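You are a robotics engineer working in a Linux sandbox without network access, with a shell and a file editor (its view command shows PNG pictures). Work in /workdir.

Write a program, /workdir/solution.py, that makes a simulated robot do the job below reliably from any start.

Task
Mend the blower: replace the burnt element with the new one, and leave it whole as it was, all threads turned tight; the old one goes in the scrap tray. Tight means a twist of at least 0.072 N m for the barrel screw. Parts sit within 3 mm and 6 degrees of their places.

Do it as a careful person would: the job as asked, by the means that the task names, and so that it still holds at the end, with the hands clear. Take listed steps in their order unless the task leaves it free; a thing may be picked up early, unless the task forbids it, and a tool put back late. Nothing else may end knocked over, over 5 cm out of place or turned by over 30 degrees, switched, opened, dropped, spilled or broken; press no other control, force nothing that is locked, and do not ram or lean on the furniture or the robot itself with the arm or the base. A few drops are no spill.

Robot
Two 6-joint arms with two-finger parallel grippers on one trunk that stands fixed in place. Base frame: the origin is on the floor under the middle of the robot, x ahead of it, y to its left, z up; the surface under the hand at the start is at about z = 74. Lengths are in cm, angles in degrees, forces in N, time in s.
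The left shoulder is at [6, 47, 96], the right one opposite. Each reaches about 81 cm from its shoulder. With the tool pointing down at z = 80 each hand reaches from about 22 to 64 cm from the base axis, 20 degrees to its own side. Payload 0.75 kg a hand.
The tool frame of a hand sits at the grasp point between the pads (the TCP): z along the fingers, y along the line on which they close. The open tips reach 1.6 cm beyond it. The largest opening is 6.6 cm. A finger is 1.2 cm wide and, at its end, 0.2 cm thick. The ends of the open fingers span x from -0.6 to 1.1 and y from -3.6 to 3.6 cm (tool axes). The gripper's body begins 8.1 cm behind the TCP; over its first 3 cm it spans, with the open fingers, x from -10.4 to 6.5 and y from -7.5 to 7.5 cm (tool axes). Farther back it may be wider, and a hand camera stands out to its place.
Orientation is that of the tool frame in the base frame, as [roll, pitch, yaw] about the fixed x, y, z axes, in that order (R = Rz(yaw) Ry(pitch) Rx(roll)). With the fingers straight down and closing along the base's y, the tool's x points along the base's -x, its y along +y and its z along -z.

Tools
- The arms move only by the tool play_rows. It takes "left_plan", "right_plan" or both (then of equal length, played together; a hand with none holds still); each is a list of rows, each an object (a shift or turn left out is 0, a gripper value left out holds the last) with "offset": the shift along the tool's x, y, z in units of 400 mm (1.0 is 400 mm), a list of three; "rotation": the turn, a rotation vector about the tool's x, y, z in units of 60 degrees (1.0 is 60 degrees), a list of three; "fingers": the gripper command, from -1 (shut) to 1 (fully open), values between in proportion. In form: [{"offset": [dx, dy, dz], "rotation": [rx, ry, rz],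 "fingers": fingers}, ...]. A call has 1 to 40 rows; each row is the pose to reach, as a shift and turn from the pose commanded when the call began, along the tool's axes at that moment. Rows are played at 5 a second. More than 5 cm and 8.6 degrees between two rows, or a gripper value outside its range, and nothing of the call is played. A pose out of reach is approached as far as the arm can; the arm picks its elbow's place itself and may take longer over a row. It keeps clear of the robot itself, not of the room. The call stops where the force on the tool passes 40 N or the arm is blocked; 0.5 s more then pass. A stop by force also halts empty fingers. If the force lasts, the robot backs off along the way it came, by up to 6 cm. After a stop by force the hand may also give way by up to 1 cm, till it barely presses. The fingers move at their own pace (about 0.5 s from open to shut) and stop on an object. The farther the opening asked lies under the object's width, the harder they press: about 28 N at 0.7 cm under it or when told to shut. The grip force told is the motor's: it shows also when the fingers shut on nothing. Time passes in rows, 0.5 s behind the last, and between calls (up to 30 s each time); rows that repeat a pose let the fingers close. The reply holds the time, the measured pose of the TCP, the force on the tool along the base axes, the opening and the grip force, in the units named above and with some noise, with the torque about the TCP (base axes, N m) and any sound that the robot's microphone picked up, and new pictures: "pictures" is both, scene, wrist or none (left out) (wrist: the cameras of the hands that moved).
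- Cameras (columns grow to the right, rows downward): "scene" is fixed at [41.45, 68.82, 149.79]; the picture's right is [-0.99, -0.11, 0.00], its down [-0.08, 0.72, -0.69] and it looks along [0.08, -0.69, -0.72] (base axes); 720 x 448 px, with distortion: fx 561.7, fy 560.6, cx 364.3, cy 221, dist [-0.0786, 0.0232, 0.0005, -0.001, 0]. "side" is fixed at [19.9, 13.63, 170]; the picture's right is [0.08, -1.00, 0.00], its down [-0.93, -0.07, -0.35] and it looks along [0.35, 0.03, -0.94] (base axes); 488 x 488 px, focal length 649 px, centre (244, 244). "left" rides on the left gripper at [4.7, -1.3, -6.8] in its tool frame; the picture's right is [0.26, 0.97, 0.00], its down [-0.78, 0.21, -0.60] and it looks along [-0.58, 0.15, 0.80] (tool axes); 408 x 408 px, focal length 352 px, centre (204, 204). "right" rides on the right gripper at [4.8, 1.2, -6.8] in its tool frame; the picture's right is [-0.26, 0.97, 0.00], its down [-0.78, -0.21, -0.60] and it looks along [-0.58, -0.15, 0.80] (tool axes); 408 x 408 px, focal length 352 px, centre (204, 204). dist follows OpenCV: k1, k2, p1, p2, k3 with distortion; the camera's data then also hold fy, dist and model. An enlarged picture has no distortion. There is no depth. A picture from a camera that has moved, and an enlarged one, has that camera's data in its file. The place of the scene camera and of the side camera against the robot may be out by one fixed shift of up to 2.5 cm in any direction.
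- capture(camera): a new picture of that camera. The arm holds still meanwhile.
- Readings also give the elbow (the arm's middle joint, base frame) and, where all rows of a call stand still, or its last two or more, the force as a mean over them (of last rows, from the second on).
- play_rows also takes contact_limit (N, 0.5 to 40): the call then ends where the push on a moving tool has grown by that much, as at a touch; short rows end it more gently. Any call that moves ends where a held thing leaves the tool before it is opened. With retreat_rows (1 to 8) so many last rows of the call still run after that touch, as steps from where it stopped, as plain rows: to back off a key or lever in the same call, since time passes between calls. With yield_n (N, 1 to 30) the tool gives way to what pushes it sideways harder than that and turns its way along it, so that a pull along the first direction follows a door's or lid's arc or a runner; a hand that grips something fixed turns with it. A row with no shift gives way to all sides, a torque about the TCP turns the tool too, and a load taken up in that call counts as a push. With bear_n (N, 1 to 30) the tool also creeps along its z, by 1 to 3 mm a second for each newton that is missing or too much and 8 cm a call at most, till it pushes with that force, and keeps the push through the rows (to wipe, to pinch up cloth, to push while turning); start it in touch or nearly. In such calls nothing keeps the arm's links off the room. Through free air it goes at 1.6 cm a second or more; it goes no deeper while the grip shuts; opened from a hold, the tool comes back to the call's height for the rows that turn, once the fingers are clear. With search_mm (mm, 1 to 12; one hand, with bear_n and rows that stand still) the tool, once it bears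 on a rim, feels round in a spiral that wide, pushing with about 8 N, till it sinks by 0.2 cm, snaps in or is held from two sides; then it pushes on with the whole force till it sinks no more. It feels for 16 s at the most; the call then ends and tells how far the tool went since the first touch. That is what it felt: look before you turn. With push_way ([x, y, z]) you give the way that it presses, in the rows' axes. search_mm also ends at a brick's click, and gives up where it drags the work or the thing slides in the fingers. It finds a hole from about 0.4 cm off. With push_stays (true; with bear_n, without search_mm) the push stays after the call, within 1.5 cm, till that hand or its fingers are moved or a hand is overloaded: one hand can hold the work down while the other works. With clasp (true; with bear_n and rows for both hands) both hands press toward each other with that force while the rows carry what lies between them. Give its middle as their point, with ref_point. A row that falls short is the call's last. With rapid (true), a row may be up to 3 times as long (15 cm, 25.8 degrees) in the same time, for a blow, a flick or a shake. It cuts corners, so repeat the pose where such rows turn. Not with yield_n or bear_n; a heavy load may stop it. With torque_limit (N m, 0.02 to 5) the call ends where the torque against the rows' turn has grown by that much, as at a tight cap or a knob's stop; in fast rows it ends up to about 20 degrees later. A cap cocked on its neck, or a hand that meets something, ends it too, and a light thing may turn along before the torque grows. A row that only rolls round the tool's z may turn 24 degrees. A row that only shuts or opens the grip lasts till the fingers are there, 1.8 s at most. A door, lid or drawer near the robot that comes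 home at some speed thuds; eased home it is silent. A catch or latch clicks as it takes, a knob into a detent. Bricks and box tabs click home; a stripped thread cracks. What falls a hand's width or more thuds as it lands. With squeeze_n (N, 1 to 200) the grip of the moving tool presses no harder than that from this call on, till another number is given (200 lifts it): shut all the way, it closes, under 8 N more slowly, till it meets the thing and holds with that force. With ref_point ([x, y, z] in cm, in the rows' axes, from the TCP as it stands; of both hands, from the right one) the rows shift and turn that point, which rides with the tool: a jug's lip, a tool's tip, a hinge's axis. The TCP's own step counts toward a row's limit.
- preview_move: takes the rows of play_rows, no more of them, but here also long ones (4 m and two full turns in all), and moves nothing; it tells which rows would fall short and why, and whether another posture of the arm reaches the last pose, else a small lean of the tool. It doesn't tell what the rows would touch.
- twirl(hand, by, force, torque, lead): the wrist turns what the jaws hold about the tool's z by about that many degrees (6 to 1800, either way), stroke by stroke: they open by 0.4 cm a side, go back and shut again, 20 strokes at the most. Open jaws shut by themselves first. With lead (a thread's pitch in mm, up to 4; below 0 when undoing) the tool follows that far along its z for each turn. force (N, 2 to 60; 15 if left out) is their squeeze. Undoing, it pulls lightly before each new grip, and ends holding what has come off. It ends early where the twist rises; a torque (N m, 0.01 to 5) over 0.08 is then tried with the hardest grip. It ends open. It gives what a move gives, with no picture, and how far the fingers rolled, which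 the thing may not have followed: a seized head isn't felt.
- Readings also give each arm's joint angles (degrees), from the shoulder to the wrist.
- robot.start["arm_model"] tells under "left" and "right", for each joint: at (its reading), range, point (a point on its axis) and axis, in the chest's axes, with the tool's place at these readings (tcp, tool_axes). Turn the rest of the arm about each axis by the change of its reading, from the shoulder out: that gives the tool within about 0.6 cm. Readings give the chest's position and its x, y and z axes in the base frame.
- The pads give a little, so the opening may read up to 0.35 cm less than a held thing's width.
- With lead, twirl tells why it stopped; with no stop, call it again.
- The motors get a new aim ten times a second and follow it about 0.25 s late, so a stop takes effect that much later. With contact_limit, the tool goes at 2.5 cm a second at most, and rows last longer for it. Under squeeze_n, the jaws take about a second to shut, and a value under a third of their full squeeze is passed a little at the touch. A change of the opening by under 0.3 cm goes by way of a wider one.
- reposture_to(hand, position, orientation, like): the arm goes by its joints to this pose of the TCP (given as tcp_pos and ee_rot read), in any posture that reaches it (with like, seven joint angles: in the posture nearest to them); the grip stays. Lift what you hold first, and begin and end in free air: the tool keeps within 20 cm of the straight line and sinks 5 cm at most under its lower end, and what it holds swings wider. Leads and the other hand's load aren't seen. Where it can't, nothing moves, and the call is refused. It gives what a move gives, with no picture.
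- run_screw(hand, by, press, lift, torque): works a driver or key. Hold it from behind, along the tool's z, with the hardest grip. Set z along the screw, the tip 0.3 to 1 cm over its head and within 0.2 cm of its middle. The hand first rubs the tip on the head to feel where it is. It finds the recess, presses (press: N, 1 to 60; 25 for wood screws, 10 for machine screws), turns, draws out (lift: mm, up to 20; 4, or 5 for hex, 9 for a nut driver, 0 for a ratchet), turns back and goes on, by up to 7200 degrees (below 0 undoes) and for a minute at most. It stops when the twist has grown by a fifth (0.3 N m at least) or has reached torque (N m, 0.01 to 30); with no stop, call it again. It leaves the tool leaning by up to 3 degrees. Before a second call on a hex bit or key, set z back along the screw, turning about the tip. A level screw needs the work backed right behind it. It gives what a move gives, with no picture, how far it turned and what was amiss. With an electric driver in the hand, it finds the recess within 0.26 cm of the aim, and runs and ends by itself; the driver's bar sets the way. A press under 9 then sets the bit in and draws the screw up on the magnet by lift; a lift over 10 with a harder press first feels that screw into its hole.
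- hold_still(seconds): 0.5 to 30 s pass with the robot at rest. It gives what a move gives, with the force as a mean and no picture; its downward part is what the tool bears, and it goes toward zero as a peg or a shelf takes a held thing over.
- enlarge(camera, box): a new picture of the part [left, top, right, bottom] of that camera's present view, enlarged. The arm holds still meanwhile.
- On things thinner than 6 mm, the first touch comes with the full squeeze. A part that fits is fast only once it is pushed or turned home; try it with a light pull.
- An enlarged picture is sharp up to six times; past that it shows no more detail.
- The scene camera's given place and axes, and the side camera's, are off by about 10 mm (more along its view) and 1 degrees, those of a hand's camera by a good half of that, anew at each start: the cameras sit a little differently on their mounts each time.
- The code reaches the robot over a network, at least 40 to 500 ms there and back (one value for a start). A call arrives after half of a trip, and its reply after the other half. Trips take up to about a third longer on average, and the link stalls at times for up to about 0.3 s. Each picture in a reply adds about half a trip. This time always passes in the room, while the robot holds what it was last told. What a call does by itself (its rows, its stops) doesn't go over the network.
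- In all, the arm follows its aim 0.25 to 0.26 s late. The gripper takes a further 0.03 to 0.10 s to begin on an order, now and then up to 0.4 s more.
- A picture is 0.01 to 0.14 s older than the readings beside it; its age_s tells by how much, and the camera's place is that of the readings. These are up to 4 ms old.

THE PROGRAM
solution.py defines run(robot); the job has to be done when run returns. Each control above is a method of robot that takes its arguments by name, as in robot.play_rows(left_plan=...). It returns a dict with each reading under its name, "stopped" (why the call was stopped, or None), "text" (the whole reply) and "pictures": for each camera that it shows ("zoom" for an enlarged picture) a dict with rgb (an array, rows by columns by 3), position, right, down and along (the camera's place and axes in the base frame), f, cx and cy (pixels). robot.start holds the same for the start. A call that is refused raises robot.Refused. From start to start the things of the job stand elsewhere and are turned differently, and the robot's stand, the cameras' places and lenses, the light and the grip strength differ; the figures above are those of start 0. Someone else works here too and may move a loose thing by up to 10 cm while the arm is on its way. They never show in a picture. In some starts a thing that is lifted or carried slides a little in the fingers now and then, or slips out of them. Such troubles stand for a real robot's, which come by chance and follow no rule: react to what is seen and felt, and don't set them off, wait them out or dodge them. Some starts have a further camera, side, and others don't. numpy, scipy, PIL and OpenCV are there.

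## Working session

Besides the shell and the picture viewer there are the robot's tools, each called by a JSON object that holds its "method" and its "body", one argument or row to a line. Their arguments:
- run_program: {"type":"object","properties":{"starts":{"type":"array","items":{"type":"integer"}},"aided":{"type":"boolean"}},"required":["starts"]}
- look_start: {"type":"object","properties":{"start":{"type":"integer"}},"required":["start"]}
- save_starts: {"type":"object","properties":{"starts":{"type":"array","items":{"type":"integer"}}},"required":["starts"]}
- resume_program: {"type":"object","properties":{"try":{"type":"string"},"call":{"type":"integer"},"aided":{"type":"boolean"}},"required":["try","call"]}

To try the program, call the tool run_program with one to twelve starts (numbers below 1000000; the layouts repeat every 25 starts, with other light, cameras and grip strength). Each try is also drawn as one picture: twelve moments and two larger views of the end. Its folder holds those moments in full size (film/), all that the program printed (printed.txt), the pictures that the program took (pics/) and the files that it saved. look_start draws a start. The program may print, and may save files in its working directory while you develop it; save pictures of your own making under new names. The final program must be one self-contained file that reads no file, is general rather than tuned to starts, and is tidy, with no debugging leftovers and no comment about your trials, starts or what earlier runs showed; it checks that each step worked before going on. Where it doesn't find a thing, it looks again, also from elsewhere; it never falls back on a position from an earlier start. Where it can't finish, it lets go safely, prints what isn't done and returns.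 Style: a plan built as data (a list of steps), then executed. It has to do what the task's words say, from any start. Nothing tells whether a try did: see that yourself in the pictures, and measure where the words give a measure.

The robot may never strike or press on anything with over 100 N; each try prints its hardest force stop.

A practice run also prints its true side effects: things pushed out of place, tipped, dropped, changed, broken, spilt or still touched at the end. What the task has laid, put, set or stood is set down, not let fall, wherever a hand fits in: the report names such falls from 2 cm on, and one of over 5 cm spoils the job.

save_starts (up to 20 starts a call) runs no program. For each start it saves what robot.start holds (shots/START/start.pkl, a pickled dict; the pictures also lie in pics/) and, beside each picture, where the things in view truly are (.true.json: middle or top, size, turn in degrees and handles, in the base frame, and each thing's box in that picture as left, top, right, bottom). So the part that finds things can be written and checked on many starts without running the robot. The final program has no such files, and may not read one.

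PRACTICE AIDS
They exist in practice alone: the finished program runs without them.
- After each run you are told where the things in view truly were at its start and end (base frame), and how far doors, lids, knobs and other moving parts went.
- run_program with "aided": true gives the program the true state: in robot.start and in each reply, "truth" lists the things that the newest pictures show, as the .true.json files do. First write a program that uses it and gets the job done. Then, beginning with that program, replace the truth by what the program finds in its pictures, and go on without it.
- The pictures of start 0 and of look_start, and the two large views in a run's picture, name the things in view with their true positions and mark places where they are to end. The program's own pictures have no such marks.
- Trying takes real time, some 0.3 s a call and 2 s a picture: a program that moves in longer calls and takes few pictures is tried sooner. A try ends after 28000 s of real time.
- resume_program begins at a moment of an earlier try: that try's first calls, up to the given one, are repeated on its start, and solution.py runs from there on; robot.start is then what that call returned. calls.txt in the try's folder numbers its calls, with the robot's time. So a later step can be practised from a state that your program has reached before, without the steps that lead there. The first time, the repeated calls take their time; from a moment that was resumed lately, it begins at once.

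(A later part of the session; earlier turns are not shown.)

```bash
cd /workdir; cat dev/src/c_shapes.py dev/src/d_models.py dev/src/e_vision.py
```

```text
# ---------------------------------------------------------------- shapes

# What sets a surface off from its surroundings: a mix of red, green and blue that is higher on it.
# A ragged outline is pale, and serves to find a thing but not to measure its place.
ANY, PALE, RAGGED, DARK, WARM, COOL, GREEN, NOT_GREEN, NONE = range(9)
TONES = np.array([[0.58] * 3] * 3 + [[-0.58] * 3, [1, 0, -1], [-1, 0, 1], [-1, 1, 0], [1, -1, 0]], np.float32)


def circle(corners=48):
    angles = np.linspace(0, 2 * np.pi, corners, endpoint=False)
    return np.c_[np.cos(angles), np.sin(angles)]


def oblong(length, width, corner=0.01):
    """The outline of a rectangle with rounded corners."""
    angles = np.radians([[quarter + part for part in (0, 30, 60, 90)] for quarter in (0, 90, 180, 270)])
    centres = vec([1, 1], [-1, 1], [-1, -1], [1, -1]) * (vec(length, width) / 2 - corner)
    return (centres[:, None] + corner * np.dstack([np.cos(angles), np.sin(angles)])).reshape(-1, 2)


def skin(rings, tone, marks=(), solid=True):
    """The faces and edges of a surface through a stack of rings, listed from its foot to its top.

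    The tone is that of its outline: one for all, or one for each ring. Marks name the rings that also
    show where they are not on the outline, each with the tone of what follows it.
    A solid surface hides what lies behind it.
    """
    rings, marks = np.asarray(rings, float), dict(marks)
    count, corners = rings.shape[:2]
    tones = np.repeat(np.broadcast_to(tone, count), corners)
    beside = np.roll(rings, -1, axis=1)
    quads = np.stack([rings[:-1], beside[:-1], beside[1:], rings[1:]], axis=2).reshape(-1, 4, 3)
    face = np.arange(len(quads)).reshape(count - 1, corners)
    below, above = np.vstack([face[:1], face]), np.vstack([face, face[-1:]])
    onward = np.gradient((rings + beside) / 2, axis=0)
    return {"quads": quads, "solid": np.full(len(quads), solid), "dark": tones[:len(quads)] == DARK,
            "ends": np.vstack([np.stack([rings, beside], 2).reshape(-1, 2, 3), quads[:, [0, 3]]]),
            "faces": np.vstack([np.c_[below.ravel(), above.ravel()],
                                np.c_[np.roll(face, 1, axis=1).ravel(), face.ravel()]]),
            "onward": np.vstack([onward.reshape(-1, 3), np.zeros((len(quads), 3))]),
            "mark": np.r_[np.repeat([marks.get(k, NONE) for k in range(count)], corners),
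                          np.full(len(quads), NONE)],
            "tone": np.r_[tones, tones[:len(quads)]]}


def loft(outline, profile, tone, at=(0, 0), solid=True):
    """A surface made of one outline at several sizes: the profile lists (scale, z) or (scale, z, mark)."""
    rings = [np.c_[outline * level[0] + at, np.full(len(outline), level[1])] for level in profile]
    return skin(rings, tone, {k: level[2] for k, level in enumerate(profile) if len(level) > 2}, solid)


def lathe(profile, tone, at=(0, 0), solid=True):
    return loft(circle(48 if max(level[0] for level in profile) > 0.6 else 16), profile, tone, at, solid)


def spot(radius, at, z):
    """A dark hole in a level face."""
    return lathe([(radius, z, DARK), (0, z)], NONE, at, solid=False)


def placed(part, R, at):
    return {**part, "quads": part["quads"] @ R.T + at, "ends": part["ends"] @ R.T + at, "onward": part["onward"] @ R.T}


class Model:
    """The surfaces of one rigid thing."""

    def __init__(self, *skins):
        first = np.cumsum([0] + [len(part["quads"]) for part in skins])
        self.faces = np.vstack([part["faces"] + shift for part, shift in zip(skins, first)])
        self.quads, self.solid, self.dark, self.ends, self.onward, self.mark, self.tone = (
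            np.concatenate([part[key] for part in skins])
            for key in ("quads", "solid", "dark", "ends", "onward", "mark", "tone"))
        self.normals = unit(np.cross(self.quads[:, 2] - self.quads[:, 0], self.quads[:, 3] - self.quads[:, 1]))
        self.top = self.quads[..., 2].max()
        self.middle = Z * self.top / 2

    def cloud(self):
        """Points all over the surface; closer together on small faces and near the origin."""
        points = []
        for a, b, c, d in self.quads[self.solid]:
            spacing = np.clip(0.1 * min(map(norm, (a, b, c, d, c - a))), 0.3, 1)
            u = np.linspace(0, 1, int(max(norm(b - a), norm(c - d)) / spacing) + 2)[:, None, None]
            v = np.linspace(0, 1, int(max(norm(d - a), norm(c - b)) / spacing) + 2)[:, None]
            points.append(((a + u * (b - a)) * (1 - v) + (d + u * (c - d)) * v).reshape(-1, 3))
        points = np.vstack(points)
        return points[np.unique(np.round(points / 0.3), axis=0, return_index=True)[1]]

    def facing(self, eye):
        return np.sum(self.normals * (eye - self.quads[:, 0]), axis=1) > 0

    def edges(self, eye):
        """The edges that show from this point: their ends, the way out across them and their tone."""
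        front = self.facing(eye)[self.faces]
        outline = front[:, 0] != front[:, 1]
        tone = np.where(outline, self.tone, np.where(front[:, 0], self.mark, NONE))
        outward = np.where(outline[:, None], self.normals[self.faces].sum(axis=1), -self.onward)
        shown = (tone != NONE) & (np.linalg.norm(self.ends[:, 1] - self.ends[:, 0], axis=1) > 1e-3)
        return self.ends[shown], outward[shown], tone[shown]


def hidden(points, quads, margin=0.12):
    """Which points, seen from the origin, lie behind one of these faces (which face the origin)."""
    if not len(quads) or not len(points):
        return np.zeros(len(points), bool)
    rays = unit(points).astype(np.float32)
    sides = np.cross(quads, np.roll(quads, -1, axis=1)).astype(np.float32)
    inside = np.ones((len(rays), len(quads)), bool)
    for k in range(4):
        inside &= rays @ sides[:, k].T <= 0
    ray, face = np.nonzero(inside)
    normals = np.cross(quads[face, 2] - quads[face, 0], quads[face, 3] - quads[face, 1])
    slope = np.minimum(np.sum(normals * rays[ray], axis=1), -1e-9)
    depth = np.sum(normals * quads[face, 0], axis=1) / slope
    behind = (depth > 0) & (depth < np.linalg.norm(points[ray], axis=1) - margin)
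    return np.bincount(ray[behind], minlength=len(points)) > 0


# ---------------------------------------------------------------- the kit

# The kit's own frame has x along the blower's handle. Each part of the stack has its origin at
# the middle of its foot, the blower at the middle of the plate on which the stack stands.
PLATE_HEIGHT = 9.5
SCREW_HOLES = vec(0, 3.1, 0), vec(0, -3.1, 0)
BAR_TOP = vec(-11.55, 17.05, 0.6)
BLOCKS = (6.53, -16.05), (-1.5, -16.05)
TRAY_FLOOR = 0.4
TABLE_HEIGHT = 74.9
MAT_EDGE = 15.45
FINGERTIP = 1.6
BEYOND_MAT = np.array([(21 + 0.6 * z, y, z) for y in range(-44, 45, 2) for z in range(0, 22, 2)], float)


def board_model():
    parts = [loft(oblong(33.9, 83.8), [(1, 0, GREEN), (0, 0)], NONE, (-1.5, 0), solid=False),
             loft(oblong(1.77, 6.8, 0.4), [(0, 0), (1, 0), (1, 0.6), (0, 0.6)], WARM, BAR_TOP[:2])]
    parts += [spot(0.225, BAR_TOP[:2] + (0, y), 0.6) for y in (-2.2, 2.2)]
    for x, y in BLOCKS:
        parts.append(loft(oblong(3.2, 3.2, 0.4), [(0, 0), (1, 0), (1, 0.97), (0, 0.97)], WARM, (x, y)))
        parts += [spot(0.18, (x + hole, y), 0.97) for hole in (-0.6, 0.6)]
    return Model(*parts)


def blower_model():
    handle = loft(oblong(4.07, 3.39, 1.07), [(1, 4.2), (1, 12.88), (0.87, 13.64), (0.62, 13.97), (0, 13.97)], WARM)
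    parts = [loft(oblong(12.95, 13.95, 0.34), [(0, -9.5), (1, -9.5), (1, -8.48), (0, -8.48)], NOT_GREEN),
             lathe([(4.5, -8.48), (4.5, -6.85), (3.84, -6.85)], NONE),
             lathe([(3.84, -6.85, WARM), (4.1, -5.52), (4.1, -1.19, COOL)], WARM),
             lathe([(4.1, -1.19), (4.1, 0), (0, 0)], ANY),
             placed(handle, turn([0, 90, 0]), vec(0, 0, -4.15)),
             loft(oblong(1.98, 1.05, 0.15), [(0, -1.94), (1, -1.94), (1, -1.54), (0, -1.54)], NOT_GREEN, (6.33, 0))]
    for side in (-1, 1):
        parts += [spot(0.255, (0, 3.1 * side), 0), spot(0.17, (0.6 * side, 0), 0)]
        parts += [lathe([(0, 0), (0.245, 0), (0.245, 0.18), (0.12, 0.33), (0, 0.33)], DARK, (1.4 * side, y))
                  for y in (-2.6, 2.6)]
    return Model(*parts)


def pins():
    return [lathe([(0, -0.9), (0.07, -0.87), (0.11, -0.78), (0.11, 0)], WARM, (x, 0)) for x in (-0.6, 0.6)]


def element_model(tone, coil_tone, coil_radius, step_tone=NONE):
    return Model(lathe([(0, 0), (1.14, 0, step_tone), (1.155, 0.03), (1.155, 0.83, step_tone), (coil_radius, 0.84)],
                       [ANY, ANY, tone, tone, tone]),
                 lathe([(coil_radius, 0.83), (coil_radius, 4.59)], coil_tone),
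                 lathe([(coil_radius, 4.58), (1.145, 4.59), (1.145, 5.04), (0.99, 5.2), (0, 5.2)], tone), *pins())


def element_sketch(tone, coil_tone, coil_radius):
    """An element, as long as it is not known at which end its pins are."""
    return Model(lathe([(0, 0), (1.07, 0), (1.15, 0.08), (1.15, 0.62)], tone),
                 lathe([(coil_radius, 0.62), (coil_radius, 4.58)], coil_tone),
                 lathe([(1.15, 4.58), (1.15, 5.12), (1.07, 5.2), (0, 5.2)], tone))


def sleeve_model():
    """The sleeve with the diffuser that sits on it."""
    return Model(lathe([(0, 0), (1.38, 0), (1.38, 5.77, COOL)], WARM),
                 lathe([(1.4, 5.77), (1.4, 6.64), (1.27, 6.8), (0, 6.8)], ANY), spot(0.14, (0, 0), 6.8))


def barrel_model():
    half = np.vstack([[1.96 * heading(angle)[:2] for angle in range(-56, 57, 8)],
                      [(1.09, 3.16), (0.61, 3.635), (-0.61, 3.635), (-1.09, 3.16)]])
    flange = np.vstack([half, -half])
    return Model(lathe([(1.65, 0.35), (1.65, 7.3)], NONE), lathe([(1.44, 7.5), (1.44, 0)], NONE),
                 lathe([(1.65, 7.3), (1.65, 7.42), (1.57, 7.5), (1.44, 7.5, DARK)], ANY),
                 loft(flange, [(1, 0), (1, 0.38)], NONE), loft(flange, [(1, 0.38, PALE), (0.45, 0.38)], NONE),
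                 *[lathe([(0.45, 0.39), (0.45, 0.8), (0, 0.8)], NONE, hole[:2]) for hole in SCREW_HOLES])


def guard_model():
    return Model(lathe([(3.75, 0), (4.1, 0), (4.1, 1.17), (2.2, 2.7), (2.155, 5.63), (1.985, 5.8), (1.69, 5.8),
                        (1.73, 2.65), (3.75, 1), (3.75, 0)], [DARK] * 6 + [NONE] * 4))


def nozzle_model():
    return Model(lathe([(0, 0), (1.4, 0), (1.4, 0.58), (1.647, 0.58), (1.647, 1.97), (0.74, 3.4), (0.75, 4.39),
                        (0.637, 4.4, DARK), (0, 4.4)], ANY))


def driver_model():
    """It stands on its tip. The shaft mirrors what is round it, so its outline is not used."""
    outline = np.sign(circle(32)) * np.abs(circle(32)) ** 0.77 * (0.953, 1)
    fins = [loft(circle(4) * size, [(0, 0), (0.3, 0.03), (0.82, 0.22), (1, 0.45), (1, 1.56)], DARK)
            for size in ((0.3, 0.065), (0.065, 0.3))]
    return Model(*fins, lathe([(0, 1.56), (0.295, 1.56), (0.295, 10.29)], NONE),
                 loft(outline, [(0, 10.29), (0.94, 10.29), (1.19, 10.5), (1.295, 10.8), (1.29, 11.3), (1.195, 12.1),
                                (1.235, 12.69, COOL)], [ANY] * 3 + [WARM] * 4),
                 loft(outline, [(1.235, 12.69), (1.38, 13.5), (1.56, 14.7), (1.585, 16.2), (1.6, 18.77, WARM)], ANY),
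                 loft(outline, [(1.6, 18.77), (1.595, 19.7), (1.275, 20.1), (0.95, 20.32), (0.7, 20.4), (0, 20.4)], WARM))


def tray_model():
    """Its walls alone."""
    outer, inner = oblong(12, 9, 0.72), oblong(11.5, 8.5, 0.5)
    rings = [np.c_[outline, np.full(len(outline), z)]
             for outline, z in ((0.94 * outer, 0), (outer, 2.8), (inner, 2.8), (0.94 * inner, TRAY_FLOOR))]
    return Model(skin(rings[:3], NOT_GREEN, {0: NOT_GREEN}), skin(rings[2:], NONE))


def hand_model(gap):
    """The two fingers and the gripper's body, in the tool's frame."""
    knuckle = vec([2.6, 0.6, -8.1], [2.6, 4.4, -8.1], [-3.75, 4.4, -8.1], [-3.75, 0.6, -8.1])
    middle = vec([1.397, 0.394, -2], [1.397, 1.78, -2], [-1.589, 1.78, -2], [-1.589, 0.354, -2])
    tip = vec([0.686, 0, 1.6], [0.686, 0.163, 1.6], [-0.309, 0.163, 1.6], [-0.309, 0, 1.6])
    rail, bracket, camera = (6.4, 15, 0, -11.8, -8.1), (7.6, 5.6, -6.8, -15.5, -10), (3.8, 5.4, 4.8, -10, -5.6)
    parts = [loft(oblong(length, width), [(0, back), (1, back), (1, front), (0, front)], NONE, (x, 0))
             for length, width, x, back, front in (rail, bracket, camera)]
    parts.append(lathe([(0, -23), (4, -23), (4, -11.8)], NONE))
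    for side in (1, -1):
        rings = ((np.array([knuckle, middle, tip, [tip.mean(axis=0)] * 4]) + Y * gap / 2) * (1, side, 1))[:, ::side]
        parts += [skin(rings[:2], NONE), skin(rings[1:], DARK)]
    return Model(*parts)


MODELS = {"board": board_model(), "blower": blower_model(),
          "burnt element": element_model(DARK, DARK, 1.08), "new element": element_model(PALE, RAGGED, 1.04, PALE),
          "sleeve": sleeve_model(), "barrel": barrel_model(), "guard": guard_model(), "nozzle": nozzle_model(),
          "driver": driver_model(), "tray": tray_model()}
PINS = Model(*pins())
SKETCHES = {"burnt element": element_sketch(DARK, DARK, 1.08), "new element": element_sketch(PALE, RAGGED, 1.04)}


# ---------------------------------------------------------------- pictures

# The faces that may hide something. A dark edge does not show before a hand, either.
Screen = collections.namedtuple("Screen", "things hands")
NO_SCREEN = Screen(np.zeros((0, 4, 3)), np.zeros((0, 4, 3)))


class View:
    """One picture, and the fitting of a model's edges to it. Poses are in the camera's frame."""

    def __init__(self, picture):
        self.rgb = picture["rgb"].astype(np.float32)
        self.f = picture["f"]
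        self.centre = vec(picture["cx"], picture["cy"]) - 0.5
        self.size = vec(*self.rgb.shape[1::-1])
        self.random = np.random.default_rng(0)
        self.slope_maps = {}

    def project(self, points):
        return self.centre + self.f * points[..., :2] / np.maximum(points[..., 2:], 0.5)

    def ray(self, pixels):
        flat = (np.asarray(pixels, float) - self.centre) / self.f
        return unit(np.concatenate([flat, np.ones(flat.shape[:-1] + (1,))], axis=-1))

    def within(self, pixels, border=0):
        return np.all((pixels > border) & (pixels < self.size - 1 - border), axis=-1)

    def colours(self, pixels):
        flat = pixels.reshape(len(pixels), -1, 2).astype(np.float32)
        found = cv2.remap(self.rgb, flat, None, cv2.INTER_LINEAR, borderMode=cv2.BORDER_REPLICATE)
        return found.reshape(pixels.shape[:-1] + (3,))

    def patch(self, p, R, half):
        """The brightness on a square round the origin of a frame's xy plane, as if seen from straight above."""
        x, y = np.meshgrid(*[np.arange(-half, half + 0.01, 0.04)] * 2)
        return self.colours(self.project(np.dstack([x, y, 0 * x]) @ R.T + p)).mean(axis=2)

    def trace(self, model, p, R, screen, border=3, most=500):
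        """Points along the model's visible edges: in its own frame, with their normals and tones."""
        eye = -R.T @ p
        ends, outward, tone = model.edges(eye)
        seen = ends @ R.T + p
        span = np.linalg.norm(seen[:, 1] - seen[:, 0], axis=1)
        pieces = np.ceil(span / 0.5).astype(int)
        edge = np.repeat(np.arange(len(ends)), pieces)
        rank = np.arange(len(edge)) - np.repeat(np.cumsum(pieces) - pieces, pieces)
        shares = (rank[:, None] + [0, 1]) / pieces[edge, None]
        parts = ends[edge, :1] + shares[..., None] * (ends[edge, 1:] - ends[edge, :1])
        seen = parts @ R.T + p
        pixels = self.project(seen)
        way = pixels[:, 1] - pixels[:, 0]
        length = np.linalg.norm(way, axis=1) * (seen[..., 2].min(axis=1) > 3.5)
        length *= self.within(pixels[:, 0], -20) | self.within(pixels[:, 1], -20)
        run = np.r_[0, np.cumsum(length)]
        stations = np.arange(1, run[-1], max(2.5, run[-1] / most))
        part = np.searchsorted(run, stations) - 1
        share = ((stations - run[part]) / length[part])[:, None]
        local = parts[part, 0] * (1 - share) + parts[part, 1] * share
        points = local @ R.T + p
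        normals = unit(way[part, ::-1] * [1, -1])
        out = self.project(points + 0.01 * unit(outward[edge[part]]) @ R.T) - self.project(points)
        normals *= np.where(np.sum(normals * out, axis=1) < 0, -1, 1)[:, None]
        front = model.solid & model.facing(eye)
        own = model.quads[front] @ R.T + p
        keep = self.within(self.project(points), border) & ~hidden(points, own)
        aside = np.c_[normals, np.zeros(len(points))] * points[:, 2:] * 3.5 / self.f
        for side in (-1, 1):
            keep[keep] = ~hidden((points + side * aside)[keep], np.concatenate(screen), 0.25)
        tones = tone[edge[part]]
        dim = keep & np.isin(tones, (ANY, DARK, NOT_GREEN))
        keep[dim] = ~(hidden(50 * (points + aside / 2)[dim], np.concatenate([screen.hands, own[model.dark[front]]]))
                      | hidden(50 * (points - aside)[dim], screen.hands))
        return local[keep], normals[keep], tones[keep]

    def shifts(self, points, pivot):
        """How the points' pixels move with a shift of the model and a turn about the pivot."""
        x, y, z = points.T
        lens = self.f / z[:, None, None] * np.stack([np.c_[z / z, 0 * z, -x / z], np.c_[0 * z, z / z, -y / z]], 1)
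        return np.concatenate([lens, np.radians(np.cross((points - pivot)[:, None], lens))], axis=2)

    def slopes(self, blur):
        if blur not in self.slope_maps:
            soft = cv2.GaussianBlur(self.rgb, (0, 0), blur) @ TONES.T
            self.slope_maps[blur] = np.stack(np.gradient(soft, axis=(1, 0)), axis=-1) * blur / 7
        return self.slope_maps[blur]

    def agreement(self, pixels, normals, tones, blur):
        """How well each of many placings of the same edge points lies on edges of the picture."""
        column, row = np.moveaxis(np.clip(pixels + 0.5, 0, self.size - 1).astype(int), -1, 0)
        slope = self.slopes(blur)[row, column, tones]
        across = -np.sum(slope * normals, axis=-1)
        askew = np.abs(slope[..., 0] * normals[..., 1] - slope[..., 1] * normals[..., 0])
        strength = np.maximum(np.where(tones == ANY, 0.7 * np.abs(across), across) - 0.6 * askew, 0)
        return np.mean(strength / (1 + strength) * self.within(pixels), axis=-1)

    def search(self, model, p, R, spread, screen):
        """The shift and turn, among those that the spread allows, at which the model agrees best."""
        local, normals, tones = self.trace(model, p, R, screen, border=-20, most=220)
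        if len(local) < 15:
            return np.zeros(6)
        points = local @ R.T + p
        root = np.linalg.cholesky(spread)
        J = self.shifts(points, p) @ root
        _, reach, modes = np.linalg.svd(J.reshape(-1, 6) / np.sqrt(len(points)), full_matrices=False)
        if reach[0] < 1:
            return np.zeros(6)
        J = (J @ modes.T).reshape(-1, 6).astype(np.float32)
        pixels = self.project(points).astype(np.float32)
        count = int(np.clip(60 * np.prod(np.maximum(reach / 2.5, 1)), 400, 6000))
        trials = 1.3 * self.random.standard_normal((count, 6))
        for blur in (3, 3, 2, 2, 1, 1) if reach[0] > 4 else (2, 1, 1):
            placed = pixels + (trials.astype(np.float32) @ J.T).reshape(len(trials), -1, 2)
            score = self.agreement(placed, normals, tones, blur) - 0.002 * np.sum(trials ** 2, axis=1)
            best = trials[np.argsort(-score)[:30]]
            steps = np.minimum(0.9 * blur / np.maximum(reach, 1e-6), 0.5)
            trials = np.vstack([best, np.repeat(best, 20, axis=0) + steps * self.random.standard_normal((600, 6))])
        return root @ modes.T @ best[0]

    def scan(self, model, places, R):
        """How well the model agrees with the picture at each of these places, turned as given."""
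        seen = self.within(self.project(places), 8) & (places[:, 2] > 3)
        scores = np.zeros(len(places))
        if not seen.any():
            return scores
        cells = (self.project(places) // 110) @ (1, 100)
        for cell in np.unique(cells[seen]):
            group = seen & (cells == cell)
            local, normals, tones = self.trace(model, places[group].mean(axis=0), R, NO_SCREEN, -500, 110)
            if len(local) >= 15:
                pixels = self.project((places[group, None] + local @ R.T).astype(np.float32))
                scores[group] = self.agreement(pixels, normals, tones, 3)
        return scores

    def likeness(self, model, p, R, screen):
        """How well a model that is mostly in view agrees with the picture."""
        local, normals, tones = self.trace(model, p, R, screen)
        if len(local) < 15 + 0.55 * len(self.trace(model, p, R, NO_SCREEN, -500)[0]):
            return 0
        return self.agreement(self.project(local @ R.T + p), normals, tones, 2)

    def nearest_edges(self, pixels, normals, tones, reach):
        """How far along its normal each point's edge lies, and how strong it is."""
        steps = np.arange(-reach - 2, reach + 2.01, 0.5)
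        line = pixels[:, None] + steps[:, None] * normals[:, None]
        tangents = normals[:, None, ::-1] * [1, -1]
        profile = sum(self.colours(line + k * tangents) for k in (-1, 0, 1)) / 3
        kernel = vec(1, 2.6, 3, 1.9, 0, -1.9, -3, -2.6, -1) / 19.7
        fall = np.lib.stride_tricks.sliding_window_view(profile, 9, axis=1) @ kernel
        steps = steps[4:-4]
        strength = np.where((tones == ANY)[:, None], np.linalg.norm(fall, axis=2),
                            np.einsum("nkc,nc->nk", fall, TONES[tones]))
        strength = np.where((tones == PALE)[:, None], np.maximum(strength, -0.5 * strength), strength)
        before, peak, after = strength[:, :-2], strength[:, 1:-1], strength[:, 2:]
        merit = np.sqrt(np.clip(peak, 0, 40)) * np.exp(-(steps[1:-1] / reach) ** 2)
        merit *= (peak >= before) & (peak > after)
        best = np.arange(len(pixels)), merit.argmax(axis=1)
        bend = np.minimum(before[best] - 2 * peak[best] + after[best], -1e-6)
        return steps[1:-1][best[1]] + 0.25 * (before[best] - after[best]) / bend, peak[best] * (merit[best] > 0)

    def fit(self, model, p, R, spread, screen):
        """Fits a model that is expected at this pose, give or take the spread (a covariance).

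        Returns its shift and turn, their covariance, the share of its edges found, and their number.
        """
        change, prior = self.search(model, p, R, spread, screen), np.linalg.inv(spread)
        for reach, retrace in ((5, True), (4, False), (3, True), (2.5, False), (2, False)):
            at, axes = p + change[:3], turn(change[3:]) @ R
            if retrace:
                traced = self.trace(model, at, axes, screen)
                local, normals, tones = (part[traced[2] != RAGGED] for part in traced)
                if len(local) < 15:
                    return np.zeros(6), spread, 0.0, 0
            points = local @ axes.T + at
            noise = np.hypot(0.45, 0.012 * self.f / points[:, 2])
            miss, strength = self.nearest_edges(self.project(points), normals, tones, reach + np.median(noise))
            J = np.einsum("ni,nij->nj", normals, self.shifts(points, at))
            miss, start = np.where(strength > 0, miss, 99), change
            for _ in range(4):
                left = (miss - J @ (change - start)) / noise
                trust = np.clip((strength - 1.5) / 6, 0, 1) / (1 + (left / (0.6 * reach)) ** 2) ** 2
                weight = trust / noise ** 2 * min(0.35, 60 / len(points))
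                information = prior + (J.T * weight) @ J
                change = np.linalg.solve(information, (J.T * weight) @ (miss + J @ start))
        found = (np.abs(left) < 2) & (strength > 3)
        return change, np.linalg.inv(information), float(found.mean()), len(points)
```

```bash
cd /workdir; cat dev/src/f_world.py dev/src/g_room.py
```

```text
# ---------------------------------------------------------------- what is known

WELL_SEEN = 0.55


def play_about(pivot, effect):
    """Restates shifts and turns about a pivot (the columns) as shifts and turns about the origin."""
    return np.vstack([effect[:3] + np.radians(np.cross(pivot, effect[3:].T)).T, effect[3:]])


class Thing:
    """A rigid thing. Its pose is held in the frame of its parent: a thing, an arm, or the base (None)."""

    def __init__(self, name, model, slot):
        self.name, self.model, self.slot = name, model, slot
        self.parent = self.p = self.R = None


class World:
    """One Kalman filter over the errors of both arms and the poses of all things."""

    ARM_SPREAD = np.r_[1, 2, 2.5, 2.3, 2.5, 2, 0, 0.007, 0.008, 0.018, 0.012, 0,
                       0.4, 0.4, 0.8, [0.45] * 3, [0.08] * 3, [0.15] * 3]
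    JITTER = np.diag(vec(0.008, 0.008, 0.02, 0.03, 0.03, 0.03) ** 2)

    def __init__(self, link):
        self.link = link
        self.left, self.right = self.arms = Arm(link, "left"), Arm(link, "right")
        self.slots = {arm: slice(k * ARM_ERRORS, (k + 1) * ARM_ERRORS) for k, arm in enumerate(self.arms)}
        self.things = {name: Thing(name, model, slice(2 * ARM_ERRORS + 6 * k, 2 * ARM_ERRORS + 6 * k + 6))
                       for k, (name, model) in enumerate(MODELS.items())}
        self.spread = np.diag(np.r_[self.ARM_SPREAD, self.ARM_SPREAD, np.zeros(6 * len(MODELS))] ** 2)
        self.joints = {arm: arm.q for arm in self.arms}
        self.retries = 0
        self.mounts = {}
        for arm in self.arms:
            p, R = arm.pose()
            at, axes = self.camera_as_read(link.robot.start["pictures"][arm.side])
            self.mounts[arm] = R.T @ (at - p), R.T @ axes

    def __getitem__(self, name):
        return self.things[name]

    def riders(self, parent):
        return [thing for thing in self.things.values() if thing.parent is parent]

    @staticmethod
    def camera_as_read(picture):
        return vec(*picture["position"]), orthonormal(np.c_[picture["right"], picture["down"], picture["along"]])

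    def put(self, thing, parent, p, R, spread, pivot=ORIGIN):
        """Starts afresh on a thing: its pose in its parent's frame, and how unsure that is."""
        thing.parent, thing.p, thing.R = parent, np.array(p, float), R
        self.spread[thing.slot, :] = self.spread[:, thing.slot] = 0
        self.loosen(thing, spread, pivot)

    def loosen(self, thing, spread, pivot=ORIGIN, axes=UPRIGHT):
        """Allows that a thing has shifted, and turned about a point of its own (in its parent's axes)."""
        effect = play_about(thing.R @ pivot, np.kron(np.eye(2), axes) * spread)
        self.spread[thing.slot, thing.slot] += effect @ effect.T

    def doubt(self, arm, part, factor):
        """Allows that what was learnt of an arm is off, by a multiple of what is usual."""
        index = np.arange(len(self.spread))[self.slots[arm]][part]
        self.spread[index, index] += (factor * self.ARM_SPREAD[part]) ** 2

    def enough(self, share=WELL_SEEN):
        """The share of its edges that a thing has to show; a little less each time that a step is tried again."""
        return share - 0.025 * self.retries

    def relative(self, item, base):
        """The present pose of a thing or a hand in the frame of another."""
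        self.catch_up()
        (p, R), (at, axes) = self.pose(item), self.pose(base)
        return axes.T @ (p - at), axes.T @ R

    def place_of(self, item, point=ORIGIN):
        p, R = self.relative(item, None)
        return p + R @ point

    def catch_up(self, arm=None, q=None):
        """Takes in the arms' readings. What was learnt of one posture fades as an arm leaves it."""
        for each in self.arms:
            joints = q if each is arm else each.q
            kept = np.exp(-norm((joints - self.joints[each]) * [1, 1, 1, 0.5, 0.5, 0.03]) / 40)
            local = np.arange(self.slots[each].start, self.slots[each].stop)[LOCAL]
            each.errors[LOCAL] *= kept
            self.spread[local, :] *= kept
            self.spread[:, local] *= kept
            self.spread[local, local] += (1 - kept ** 2) * self.ARM_SPREAD[LOCAL] ** 2
            self.joints[each] = joints

    def pose(self, item, change=None):
        """The pose of a thing or a hand in the base frame, if the state were changed so."""
        change = np.zeros(len(self.spread)) if change is None else change
        if item is None:
            return np.zeros(3), np.eye(3)
        if isinstance(item, Arm):
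            return item.pose_at(self.joints[item], item.errors + change[self.slots[item]])
        at, axes = self.pose(item.parent, change)
        own = change[item.slot]
        return at + axes @ (item.p + own[:3]), axes @ turn(own[3:]) @ item.R

    def camera(self, arm, change=None):
        change = np.zeros(len(self.spread)) if change is None else change
        p, R = self.pose(arm, change)
        error = (arm.errors + change[self.slots[arm]])[MOUNT]
        at, axes = self.mounts[arm]
        return p + R @ (at + axes @ error[:3]), R @ axes @ turn(error[3:])

    def seen_from(self, viewer, item, change=None):
        """The pose of a thing or a hand before an arm's camera, or on another thing."""
        p, R = self.pose(item, change)
        eye, axes = (self.camera if isinstance(viewer, Arm) else self.pose)(viewer, change)
        return axes.T @ (p - eye), axes.T @ R

    def sensitivity(self, viewer, item, change=0):
        """That pose, how it changes with the state, and how unsure it is."""
        change = change + np.zeros(len(self.spread))
        p, R = self.seen_from(viewer, item, change)
        owners, A = set(), np.zeros((6, len(change)))
        for link in (viewer, item):
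            while link is not None:
                owners.add(link)
                link = getattr(link, "parent", None)
        for owner in owners:
            slot = self.slots[owner] if isinstance(owner, Arm) else owner.slot
            for k in range(slot.start, slot.stop):
                probe = change.copy()
                probe[k] += 1e-3
                at, axes = self.seen_from(viewer, item, probe)
                skew = axes @ R.T
                A[:, k] = np.r_[at - p, np.degrees([skew[2, 1], skew[0, 2], skew[1, 0]])] / 1e-3
        return p, R, A, A @ self.spread @ A.T + self.JITTER

    def screen(self, arm, view, but):
        """The faces of all else that may hide something from this camera."""
        def faces(item, model):
            p, R = self.seen_from(arm, item)
            quads = model.quads[model.solid & model.facing(-R.T @ p)] @ R.T + p
            pixels = view.project(quads)
            return quads[np.all((pixels.max(axis=1) > -25) & (pixels.min(axis=1) < view.size + 25), axis=1)
                         & (quads[..., 2].max(axis=1) > 0.5)
                         | (quads[..., 2].min(axis=1) < 0.5) & (quads[..., 2].max(axis=1) > 0.5)]

        things = [faces(thing, thing.model) for thing in self.things.values() if thing.p is not None and thing is not but]
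        hands = [faces(hand, hand_model(hand.gap)) for hand in self.arms if hand is not but]
        return Screen(np.concatenate([NO_SCREEN.things, *things]), np.concatenate(hands))

    def accept(self, arm, picture):
        """Makes a hand camera's picture the present one."""
        at, axes = self.camera_as_read(picture)
        R = axes @ self.mounts[arm][1].T
        self.catch_up(arm, arm.chain.polish(at - R @ self.mounts[arm][0], R, arm.q, damping=1e-3))
        return View(picture)

    def snap(self, arm, around=None, width=None):
        """A new picture; with a point and a width in cm, an enlarged one of that part."""
        if around is None:
            return self.accept(arm, self.link.call("capture", camera=arm.side)["pictures"][arm.side])
        self.catch_up()
        whole = View(self.link.robot.start["pictures"][arm.side])
        eye, axes = self.camera(arm)
        point = axes.T @ (around - eye)
        half = np.clip(whole.f * width / 2 / max(point[2], 1), 35, whole.size.min() / 2)
        middle = np.clip(whole.project(point), half, whole.size - half)
        box = np.r_[middle - half, middle + half].round().astype(int).tolist()
        return self.accept(arm, self.link.call("enlarge", camera=arm.side, box=box)["pictures"]["zoom"])

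    def learn(self, viewer, item, place, axes, information):
        """Takes in a new estimate of a pose, and the information that has gone into it."""
        change = np.zeros(len(self.spread))
        for _ in range(2):
            p, R, A, spread = self.sensitivity(viewer, item, change)
            gain = np.linalg.solve(spread, A @ self.spread).T
            step = np.r_[place - p, rotvec(axes @ R.T)]
            change = gain @ (step + A @ change)
            if norm(step) < 1:
                break
        self.spread -= gain @ (spread - np.linalg.inv(np.linalg.inv(spread) + information)) @ gain.T
        self.spread = (self.spread + self.spread.T) / 2
        for arm in self.arms:
            arm.errors += change[self.slots[arm]]
        for thing in self.things.values():
            if thing.p is not None:
                thing.p, thing.R = thing.p + change[thing.slot][:3], turn(change[thing.slot][3:]) @ thing.R

    def touch(self, thing, base, place, within):
        """Learns that a thing's origin is at this place on another, within so much along each axis."""
        p, R, _, spread = self.sensitivity(base, thing)
        information = np.diag(np.r_[1 / np.square(within), ORIGIN])
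        step = np.linalg.solve(np.linalg.inv(spread) + information, information @ np.r_[place - p, ORIGIN])
        self.learn(base, thing, p + step[:3], turn(step[3:]) @ R, information)

    def match(self, arm, view, item):
        """Fits a thing, or a hand's fingers, in a picture: the share of its edges found, and what that tells."""
        model = hand_model(item.gap) if isinstance(item, Arm) else item.model
        p, R, _, spread = self.sensitivity(arm, item)
        step, narrowed, found, _ = view.fit(model, p, R, spread, self.screen(arm, view, item))
        lesson = p + step[:3], turn(step[3:]) @ R, np.linalg.inv(narrowed) - np.linalg.inv(spread)
        return found if step @ np.linalg.solve(spread, step) < 45 else 0, lesson

    def observe(self, arm, view, item):
        """Learns from a picture of an item if enough of it is found; returns the share of its edges found."""
        found, lesson = self.match(arm, view, item)
        if found > 0.4:
            self.learn(arm, item, *lesson)
        return found

    def make_out(self, arm, view, thing, plays, pivot, needed, guesses=((0, 0, 0),)):
        """Learns from a picture of a thing that may have moved about a point of its own; returns whether it shows.

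        It tries each of the plays, with each guess of a slide, a roll, and a swing about its parent's y.
        """
        before, best, state = (thing.p, thing.R, self.spread), self.enough(needed) - 0.08, None
        for (slide, roll, sway), play in itertools.product(guesses, plays):
            R = turn(Y * sway) @ thing.R @ turn(Z * roll)
            thing.p, thing.R, self.spread = thing.p + thing.R @ pivot + R @ (slide * Z - pivot), R, self.spread.copy()
            self.loosen(thing, play, pivot)
            found, lesson = self.match(arm, view, thing)
            if found > best + 0.08:
                best, state, chosen = found, (thing.p, thing.R, self.spread), lesson
            thing.p, thing.R, self.spread = before
            if best > 0.78:
                break
        if state:
            thing.p, thing.R, self.spread = state
            self.learn(arm, thing, *chosen)
        return state is not None

    def find(self, arm, view, thing, rests, places, needed, depth=0.25):
        """Searches a picture for a thing that rests on the mat, at one of these places in its parent's frame.

        The rests list the ways it may rest: the height of its middle, and its axes.
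        """
        base, base_axes = self.seen_from(arm, thing.parent)
        model, screen = thing.model, self.screen(arm, view, thing)
        scores = np.array([view.scan(model, base + (places + height * Z - R @ model.middle) @ base_axes.T, base_axes @ R)
                           for height, R in rests])
        spread = vec(0.5 + depth / 2, 0.5 + depth / 2, depth, 1 + 2 * depth, 1 + 2 * depth, 6)
        best, pose = 2.1 * self.enough(needed), None
        for _ in range(6):
            way, place = np.unravel_index(scores.argmax(), scores.shape)
            height, R = rests[way]
            p = places[place] + height * Z - R @ model.middle
            at, axes = base + base_axes @ p, base_axes @ R
            effect = np.kron(np.eye(2), base_axes) @ play_about(R @ model.middle, np.diag(spread))
            step, _, found, _ = view.fit(model, at, axes, effect @ effect.T, screen)
            merit = found + view.likeness(model, at + step[:3], turn(step[3:]) @ axes, screen)
            if merit > best:
                best, pose = merit, (p + base_axes.T @ step[:3] * (1, 1, 0), turn(base_axes.T @ step[3:] * Z) @ R)
            alike = [norm(rotvec(R.T @ other)) < 50 for _, other in rests]
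            scores[np.ix_(alike, np.linalg.norm(places - places[place], axis=1) < 2.5)] = 0
        if pose:
            self.put(thing, thing.parent, *pose, spread * (1, 1, 0.2, 0.4, 0.4, 1), model.middle)
        return pose is not None

    def pin_scores(self, arm, view, thing, flips):
        """How well an element's pins show for each way of turning it about its middle."""
        p, R = self.seen_from(arm, thing)
        model, screen, scores = thing.model, self.screen(arm, view, thing), []
        for flip in flips:
            at, axes = p + R @ (model.middle - flip @ model.middle), R @ flip
            body = model.quads[model.facing(-axes.T @ at) & (model.quads[..., 2].min(axis=1) >= 0)] @ axes.T + at
            _, _, found, count = view.fit(PINS, at, axes, np.diag(vec(0.04, 0.04, 0.04, 1, 1, 1) ** 2),
                                          Screen(np.concatenate([screen.things, body]), screen.hands))
            scores.append(found * count / (count + 30))
        return np.array(scores)


# ---------------------------------------------------------------- keeping clear

class Room:
    """The free space round one hand and what it holds, as it is now."""

    # How far a way rises at its start, falls at its end, and keeps back toward the shoulder.
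    DETOURS = [(0, 0, 0), (5, 0, 0), (0, 5, 0), (5, 5, 0), (12, 0, 0), (0, 12, 0), (12, 12, 0), (3, 3, 10),
               (22, 5, 0), (5, 22, 0), (12, 12, 12), (22, 22, 0), (22, 22, 12)]

    def __init__(self, world, arm, gap=None, but=()):
        world.catch_up()
        self.arm = arm
        self.own, others = [hand_model(arm.gap if gap is None else gap).cloud], [np.full((1, 3), 999.0)]
        for thing in world.things.values():
            if thing.p is None or thing in but:
                continue
            p, R = (thing.p, thing.R) if thing.parent is arm else world.pose(thing)
            (self.own if thing.parent is arm else others).append(thing.model.cloud @ R.T + p)
        for hand in world.arms:
            if hand is not arm and hand not in but:
                p, R = world.pose(hand)
                others.append(hand_model(hand.gap).cloud @ R.T + p)
        self.floor = TABLE_HEIGHT
        if world["board"].p is not None:
            p, R = world.pose(world["board"])
            self.floor = p[2]
            others.append(BEYOND_MAT @ R.T + p)
        self.own, self.others = np.vstack(self.own), cKDTree(np.vstack(others))

    def clearance(self, p, R, most=3.0):
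        """The least distance to another thing, with the tool at this pose."""
        return min(self.others.query(self.own @ R.T + p, distance_upper_bound=most)[0].min(), most)

    def height(self, p, R):
        return (self.own @ R[2]).min() + p[2] - self.floor

    def leeway(self, p, R, needed, most=0.5):
        """The room on the way in to this pose, along the fingers; what is far from their tips has to keep farther off.

        It stops reckoning once that is less than needed.
        """
        for back in (0, 1, 2.5, 5, 8, 11):
            scale = 1 + 0.15 * np.minimum(back + FINGERTIP - self.own[:, 2], 14)
            gaps = self.others.query((self.own - back * Z) @ R.T + p, distance_upper_bound=most * scale.max())[0]
            most = min(most, (gaps / scale).min())
            if most < needed:
                break
        return most

    def is_free(self, stops, margin):
        """Whether the way through these joint angles is free; its ends may be as tight as they are."""
        ends = [self.arm.pose_at(q) for q in (stops[0], stops[-1])]
        room = [min(self.clearance(*end), self.height(*end)) for end in ends]
        for a, b in zip(stops, stops[1:]):
            count = int(np.abs((b - a) * (1, 1, 1, 0.4, 0.5, 0.25)).max() / 2) + 2
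            for share in np.linspace(0, 1, count):
                p, R = self.arm.pose_at(a + (b - a) * share)
                needed = min([margin] + [0.85 * free + 0.15 * norm(p - end[0]) for free, end in zip(room, ends)])
                if min(self.clearance(p, R, margin), self.height(p, R)) < needed:
                    return False
        return True

    def aloft(self, q, lift, back):
        """Joint angles for the same axes, higher up and nearer to the shoulder."""
        p, R = self.arm.pose_at(q)
        inward = unit((self.arm.chain.shoulder - p) * (1, 1, 0))
        for extra in range(0, 30, 2):
            raised = self.arm.joints_for(p + lift * Z + (back + extra) * inward, R, q)
            if raised is not None:
                return raised
        return q

    def route(self, goal):
        """Joint angles through which the hand gets to the goal without touching anything."""
        here = self.arm.q
        p, R = self.arm.pose_at(here)
        drawn_back = [self.arm.joints_for(at, self.arm.leaned(at, R, ORIGIN), here) for at in p - np.c_[[3, 8]] * R[:, 2]]
        starts = [[here]] + [[here, q] for q in drawn_back if q is not None]
        for margin, start, (rise, fall, back) in itertools.product((2.5, 1.2, 0.7), starts, self.DETOURS):
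            stops = start + [self.aloft(q, lift, back) for q, lift in ((start[-1], rise), (goal, fall)) if lift]
            if self.is_free(stops + [goal], margin):
                return stops[1:] + [goal]
        raise Trouble(f"there is no free way for the {self.arm.side} hand")
```

```bash
cd /workdir; cat dev/src/h_look.py
```

```text
# ---------------------------------------------------------------- looking

def standing(name, yaws=(0,), foot=0.0):
    return [(foot + MODELS[name].middle[2], turn(Z * yaw)) for yaw in yaws]


def lying(height, yaws, rise=0.0):
    return [(height, frame(heading(yaw) + rise * Z, Z)) for yaw in yaws]


def disc(centre, radius):
    """Places all over the level round a centre."""
    steps = np.arange(-radius, radius, 0.55)
    return np.array([(centre[0] + x, centre[1] + y, 0) for x in steps for y in steps if np.hypot(x, y) < radius])


# The ways in which each thing may rest on the mat.
RESTS = {"driver": lying(1.35, range(0, 360, 9), rise=0.044), "tray": standing("tray", range(0, 180, 10)),
         "blower": standing("blower", range(0, 360, 9), PLATE_HEIGHT),
         "new element": lying(1.15, range(0, 180, 15)), "burnt element": lying(1.15, range(0, 180, 15)),
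         "barrel": standing("barrel", range(0, 180, 15)), "sleeve": standing("sleeve"),
         "guard": standing("guard"), "nozzle": standing("nozzle")}
# The stack from the inside out, with the height of each part's foot over the plate.
SEATS = {"burnt element": 0, "new element": 0, "sleeve": 0, "barrel": 0, "guard": 0, "nozzle": 6.9}
SHIFTED = vec(0.4, 0.4, 0.02, 0.1, 0.1, 4)
# The share of its edges that a thing on the mat has to show. The nozzle mirrors the mat, and shows fewer.
SHOWN_ON_MAT = collections.defaultdict(lambda: WELL_SEEN, nozzle=0.37)


class Eyes:
    """Moves the hands through free air and finds things with their cameras."""

    def __init__(self, robot):
        self.link = Link(robot)
        self.world = World(self.link)
        self.left, self.right = self.world.arms
        self.board, self.blower = self.world["board"], self.world["blower"]
        self.last_seen = {"blower": (0, 0), "tray": (4, -26), "driver": (-9, -24), "new element": (4, -14)}

    def travel(self, arm, p, R, about=ORIGIN):
        """Takes a point of the tool to p, round whatever is in the way."""
        R = arm.leaned(p, R, about)
        for stop in Room(self.world, arm).route(arm.reach(p - R @ about, R)):
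            arm.sweep(stop)

    def stand_by(self, arm):
        spot = arm.chain.shoulder + vec(24, -0.4 * arm.chain.shoulder[1], 10)
        if norm(arm.pose()[0] - spot) > 6:
            self.travel(arm, spot, downward(bearing(arm.chain.shoulder - spot)))

    def part_hands(self):
        """Both hands go to stand by. The left one goes first: it is the upper one where they meet."""
        self.stand_by(self.left)
        self.stand_by(self.right)

    def face(self, arm, target, distance, side=0, tilt=0):
        """Aims a hand's camera at a point: from the shoulder's side, or from so many degrees round it."""
        at, axes = self.world.mounts[arm]
        sight = at + distance * axes @ unit(vec(0, -0.2, 1))
        room = Room(self.world, arm)
        for detour in np.roll((0, 30, -30, 60, -60, 100, -100), -self.world.retries):
            R = downward(bearing(arm.chain.shoulder - target) + side + detour) @ turn(Y * tilt)
            R = arm.leaned(target, R, sight)
            p = target - R @ sight
            if arm.joints_for(p, R) is not None and min(room.clearance(p, R), room.height(p, R)) > 1.5:
                return self.travel(arm, p, R)
        raise Trouble(f"the {arm.side} camera cannot be aimed at {np.round(target)}")

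    def nearer_arm(self, target):
        """The free hand that is nearer to a point; the other one is taken out of its way."""
        free = [arm for arm in self.world.arms if self.held_by(arm) is None] or self.world.arms
        chosen = min(free, key=lambda arm: norm(arm.chain.shoulder - target))
        self.stand_by(self.other(chosen))
        return chosen

    def other(self, arm):
        return self.right if arm is self.left else self.left

    def held_by(self, arm):
        return next(iter(self.world.riders(arm)), None)

    def see(self, arm, *items, around=None, width=None):
        """Takes a picture and learns from it; returns how much of the last item was found."""
        self.view = self.world.snap(arm, around, width)
        return [self.world.observe(arm, self.view, item) for item in items if self.is_known(item)][-1]

    @staticmethod
    def is_known(item):
        return isinstance(item, Arm) or item.p is not None

    def learn_mount(self, hand):
        """The fingers, at several openings, tell how the camera sits on the hand."""
        arm = getattr(self, hand)
        if arm is self.left:
            self.stand_by(self.right)
        for side in (0, 50, -50):
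            self.face(arm, vec(44, 0.3 * arm.chain.shoulder[1], TABLE_HEIGHT), 44, side)
            found = []
            for opening in (arm.OPENING, 3.2, 1.4, arm.OPENING):
                arm.set_fingers(opening, 3)
                found.append(self.see(arm, arm))
            if min(found) > self.world.enough(0.72):
                return
            self.world.doubt(arm, MOUNT, 1)
        raise Trouble(f"the {arm.side} camera does not show its fingers clearly")

    def find_kit(self):
        world, arm = self.world, self.left
        rests = [(TABLE_HEIGHT + height, R) for height, R in RESTS["blower"]]
        for x, y, side in ((45, 16, 0), (45, 16, -50), (45, 34, 0), (45, -2, 0), (30, 16, 0), (58, 16, 0)):
            self.face(arm, vec(x, y, TABLE_HEIGHT + 4), 44, side)
            view = world.snap(arm)
            if world.find(arm, view, self.blower, rests, disc((x, y), 20), WELL_SEEN, depth=1.2):
                world.put(self.board, None, self.blower.p - PLATE_HEIGHT * Z, self.blower.R, (2, 2, 0.7, 0.1, 0.1, 3))
                world.put(self.blower, self.board, PLATE_HEIGHT * Z, UPRIGHT, (0.4, 0.4, 0.02, 0.03, 0.03, 3))
                for name, height in SEATS.items():
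                    if name != "new element":
                        world.put(world[name], self.blower, height * Z, UPRIGHT, (0.04, 0.04, 0.03, 0.3, 0.3, 1))
                if all(world.observe(arm, view, thing) > 0.5 for thing in (self.blower, self.board)):
                    return
                for thing in world.things.values():
                    thing.parent = thing.p = None
        raise Trouble("the blower is not to be seen")

    def look_over(self, spot, distance, side):
        """Looks at a spot of the mat with the nearer hand's camera; returns that arm, or None if it cannot."""
        target = self.world.place_of(self.board, spot)
        arm = self.nearer_arm(target)
        try:
            self.face(arm, target, distance, side, 15)
        except Trouble:
            return None
        self.see(arm, self.blower, self.board)
        return arm

    def seek(self, thing):
        """Searches the mat for a thing, first where it was last; a find has to show from a second side, too."""
        world, near, mistaken = self.world, self.last_seen[thing.name], [(*block, 0) for block in BLOCKS]
        lookouts = [(*near[:2], 0), (*near[:2], 70), (0, 12, 0), (3, -18, -60), (-8, -22, 0), (0, 30, 0),
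                    (6, 8, 80), (-8, 4, -70), (6, -32, 0)]
        thing.parent, thing.model = self.board, SKETCHES.get(thing.name, thing.model)
        room = Room(world, self.left, but=(self.board, self.right, thing, *world.riders(thing)))
        last, needed = (thing.p, thing.R), SHOWN_ON_MAT[thing.name]
        for x, y, side in lookouts:
            arm = self.look_over(vec(x, y, 1), 38, side)
            (p, R), places = world.pose(self.board), disc((x, y), 17)
            free = ((places[:, 0] < MAT_EDGE + 1) & (room.others.query((places + Z) @ R.T + p)[0] > 1)
                    & (cKDTree(mistaken).query(places)[0] > 2.4))
            if arm and world.find(arm, self.view, thing, RESTS[thing.name], places[free], needed):
                if abs(thing.R[2, 2]) < 0.5:
                    world.loosen(thing, (0, 0, 0, 0, 0, 10), axes=thing.R)
                else:
                    world.loosen(thing, (0, 0, 0.3, 1, 1, 0))
                world.observe(arm, self.view, thing)
                middle = thing.p + thing.R @ thing.model.middle
                arm = self.look_over(middle, 30, side - 50)
                if arm and world.make_out(arm, self.view, thing, [SHIFTED / 2], thing.model.middle, needed):
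                    return
                mistaken.append(middle * (1, 1, 0))
                thing.p, thing.R = last
        raise Trouble(f"the {thing.name} is not to be seen")

    def find(self, name):
        if self.world[name].p is None:
            self.seek(self.world[name])

    def forget(self, thing):
        """Gives up what was believed of a thing, so that it is sought afresh."""
        p, R = self.world.relative(thing, self.board)
        self.last_seen[thing.name] = p + R @ thing.model.middle
        thing.parent, thing.p = self.board, None

    def lose(self, thing, why):
        self.forget(thing)
        raise Trouble(f"the {thing.name} {why}")

    def check_blower(self):
        """Looks at the blower from afar, and seeks it if it is not where it was."""
        self.stand_by(self.right)
        self.face(self.left, self.world.place_of(self.blower), 34, 0, 15)
        self.world.loosen(self.blower, SHIFTED)
        if self.see(self.left, self.board, self.blower) < self.world.enough():
            self.seek(self.blower)

    def check_on(self, arm, thing, play=SHIFTED):
        """Looks at a thing that was left alone for a while, and learns where it is now."""
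        self.see(arm, self.blower, self.board)
        if not self.world.make_out(arm, self.view, thing, (play, 3 * play), thing.model.middle, SHOWN_ON_MAT[thing.name]):
            self.lose(thing, "is not where it was")

    def find_pins(self, thing):
        """Learns from close by at which end of a lying element its pins are, and how they are rolled."""
        world, middle, thing.model = self.world, thing.model.middle, SKETCHES[thing.name]
        flips = [turn(X * end) @ turn(Z * roll) for end in (0, 180) for roll in range(0, 180, 12)]
        arm, scores = self.nearer_arm(world.place_of(thing, middle)), 0
        for side in (0, 60, -60, 120):
            self.face(arm, world.place_of(thing, middle), 19, side, 10)
            self.check_on(arm, thing)
            self.see(arm, thing, around=world.place_of(thing, middle), width=10)
            scores = scores + world.pin_scores(arm, self.view, thing, flips)
            worse, better = sorted(np.reshape(scores, (2, -1)).max(axis=1))
            if better > 2 * worse + 0.7:
                flip, thing.model = flips[scores.argmax()], MODELS[thing.name]
                world.put(thing, self.board, thing.p + thing.R @ (middle - flip @ middle), thing.R @ flip,
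                          (0.1, 0.1, 0.05, 1, 1, 1), middle)
                world.loosen(thing, (0, 0, 0, 0, 0, 6), axes=thing.R)
                world.observe(arm, self.view, thing)
                return
        self.lose(thing, "does not show its pins")

    def survey(self):
        """Learns from several views of the kit where the arms truly are."""
        world = self.world
        views = {self.left: ((0, -8, 34, 60, 0), (0, 10, 34, -80, 25), (0, 0, 30, 110, 15), (-4, 4, 28, 0, 20)),
                 self.right: ((0, -12, 40, 0, 0), (-6, -22, 30, 70, 20), (-2, -18, 30, -70, 5))}
        for arm in world.arms:
            found = []
            for x, y, distance, side, tilt in views[arm]:
                self.face(arm, world.place_of(self.board, vec(x, y, 4)), distance, side, tilt)
                found.append(self.see(arm, self.blower, self.board))
                for name in ("guard", "nozzle"):
                    world.observe(arm, self.view, world[name])
            self.stand_by(arm)
            if max(found) < world.enough():
                raise Trouble(f"the {arm.side} camera does not show the kit")
```

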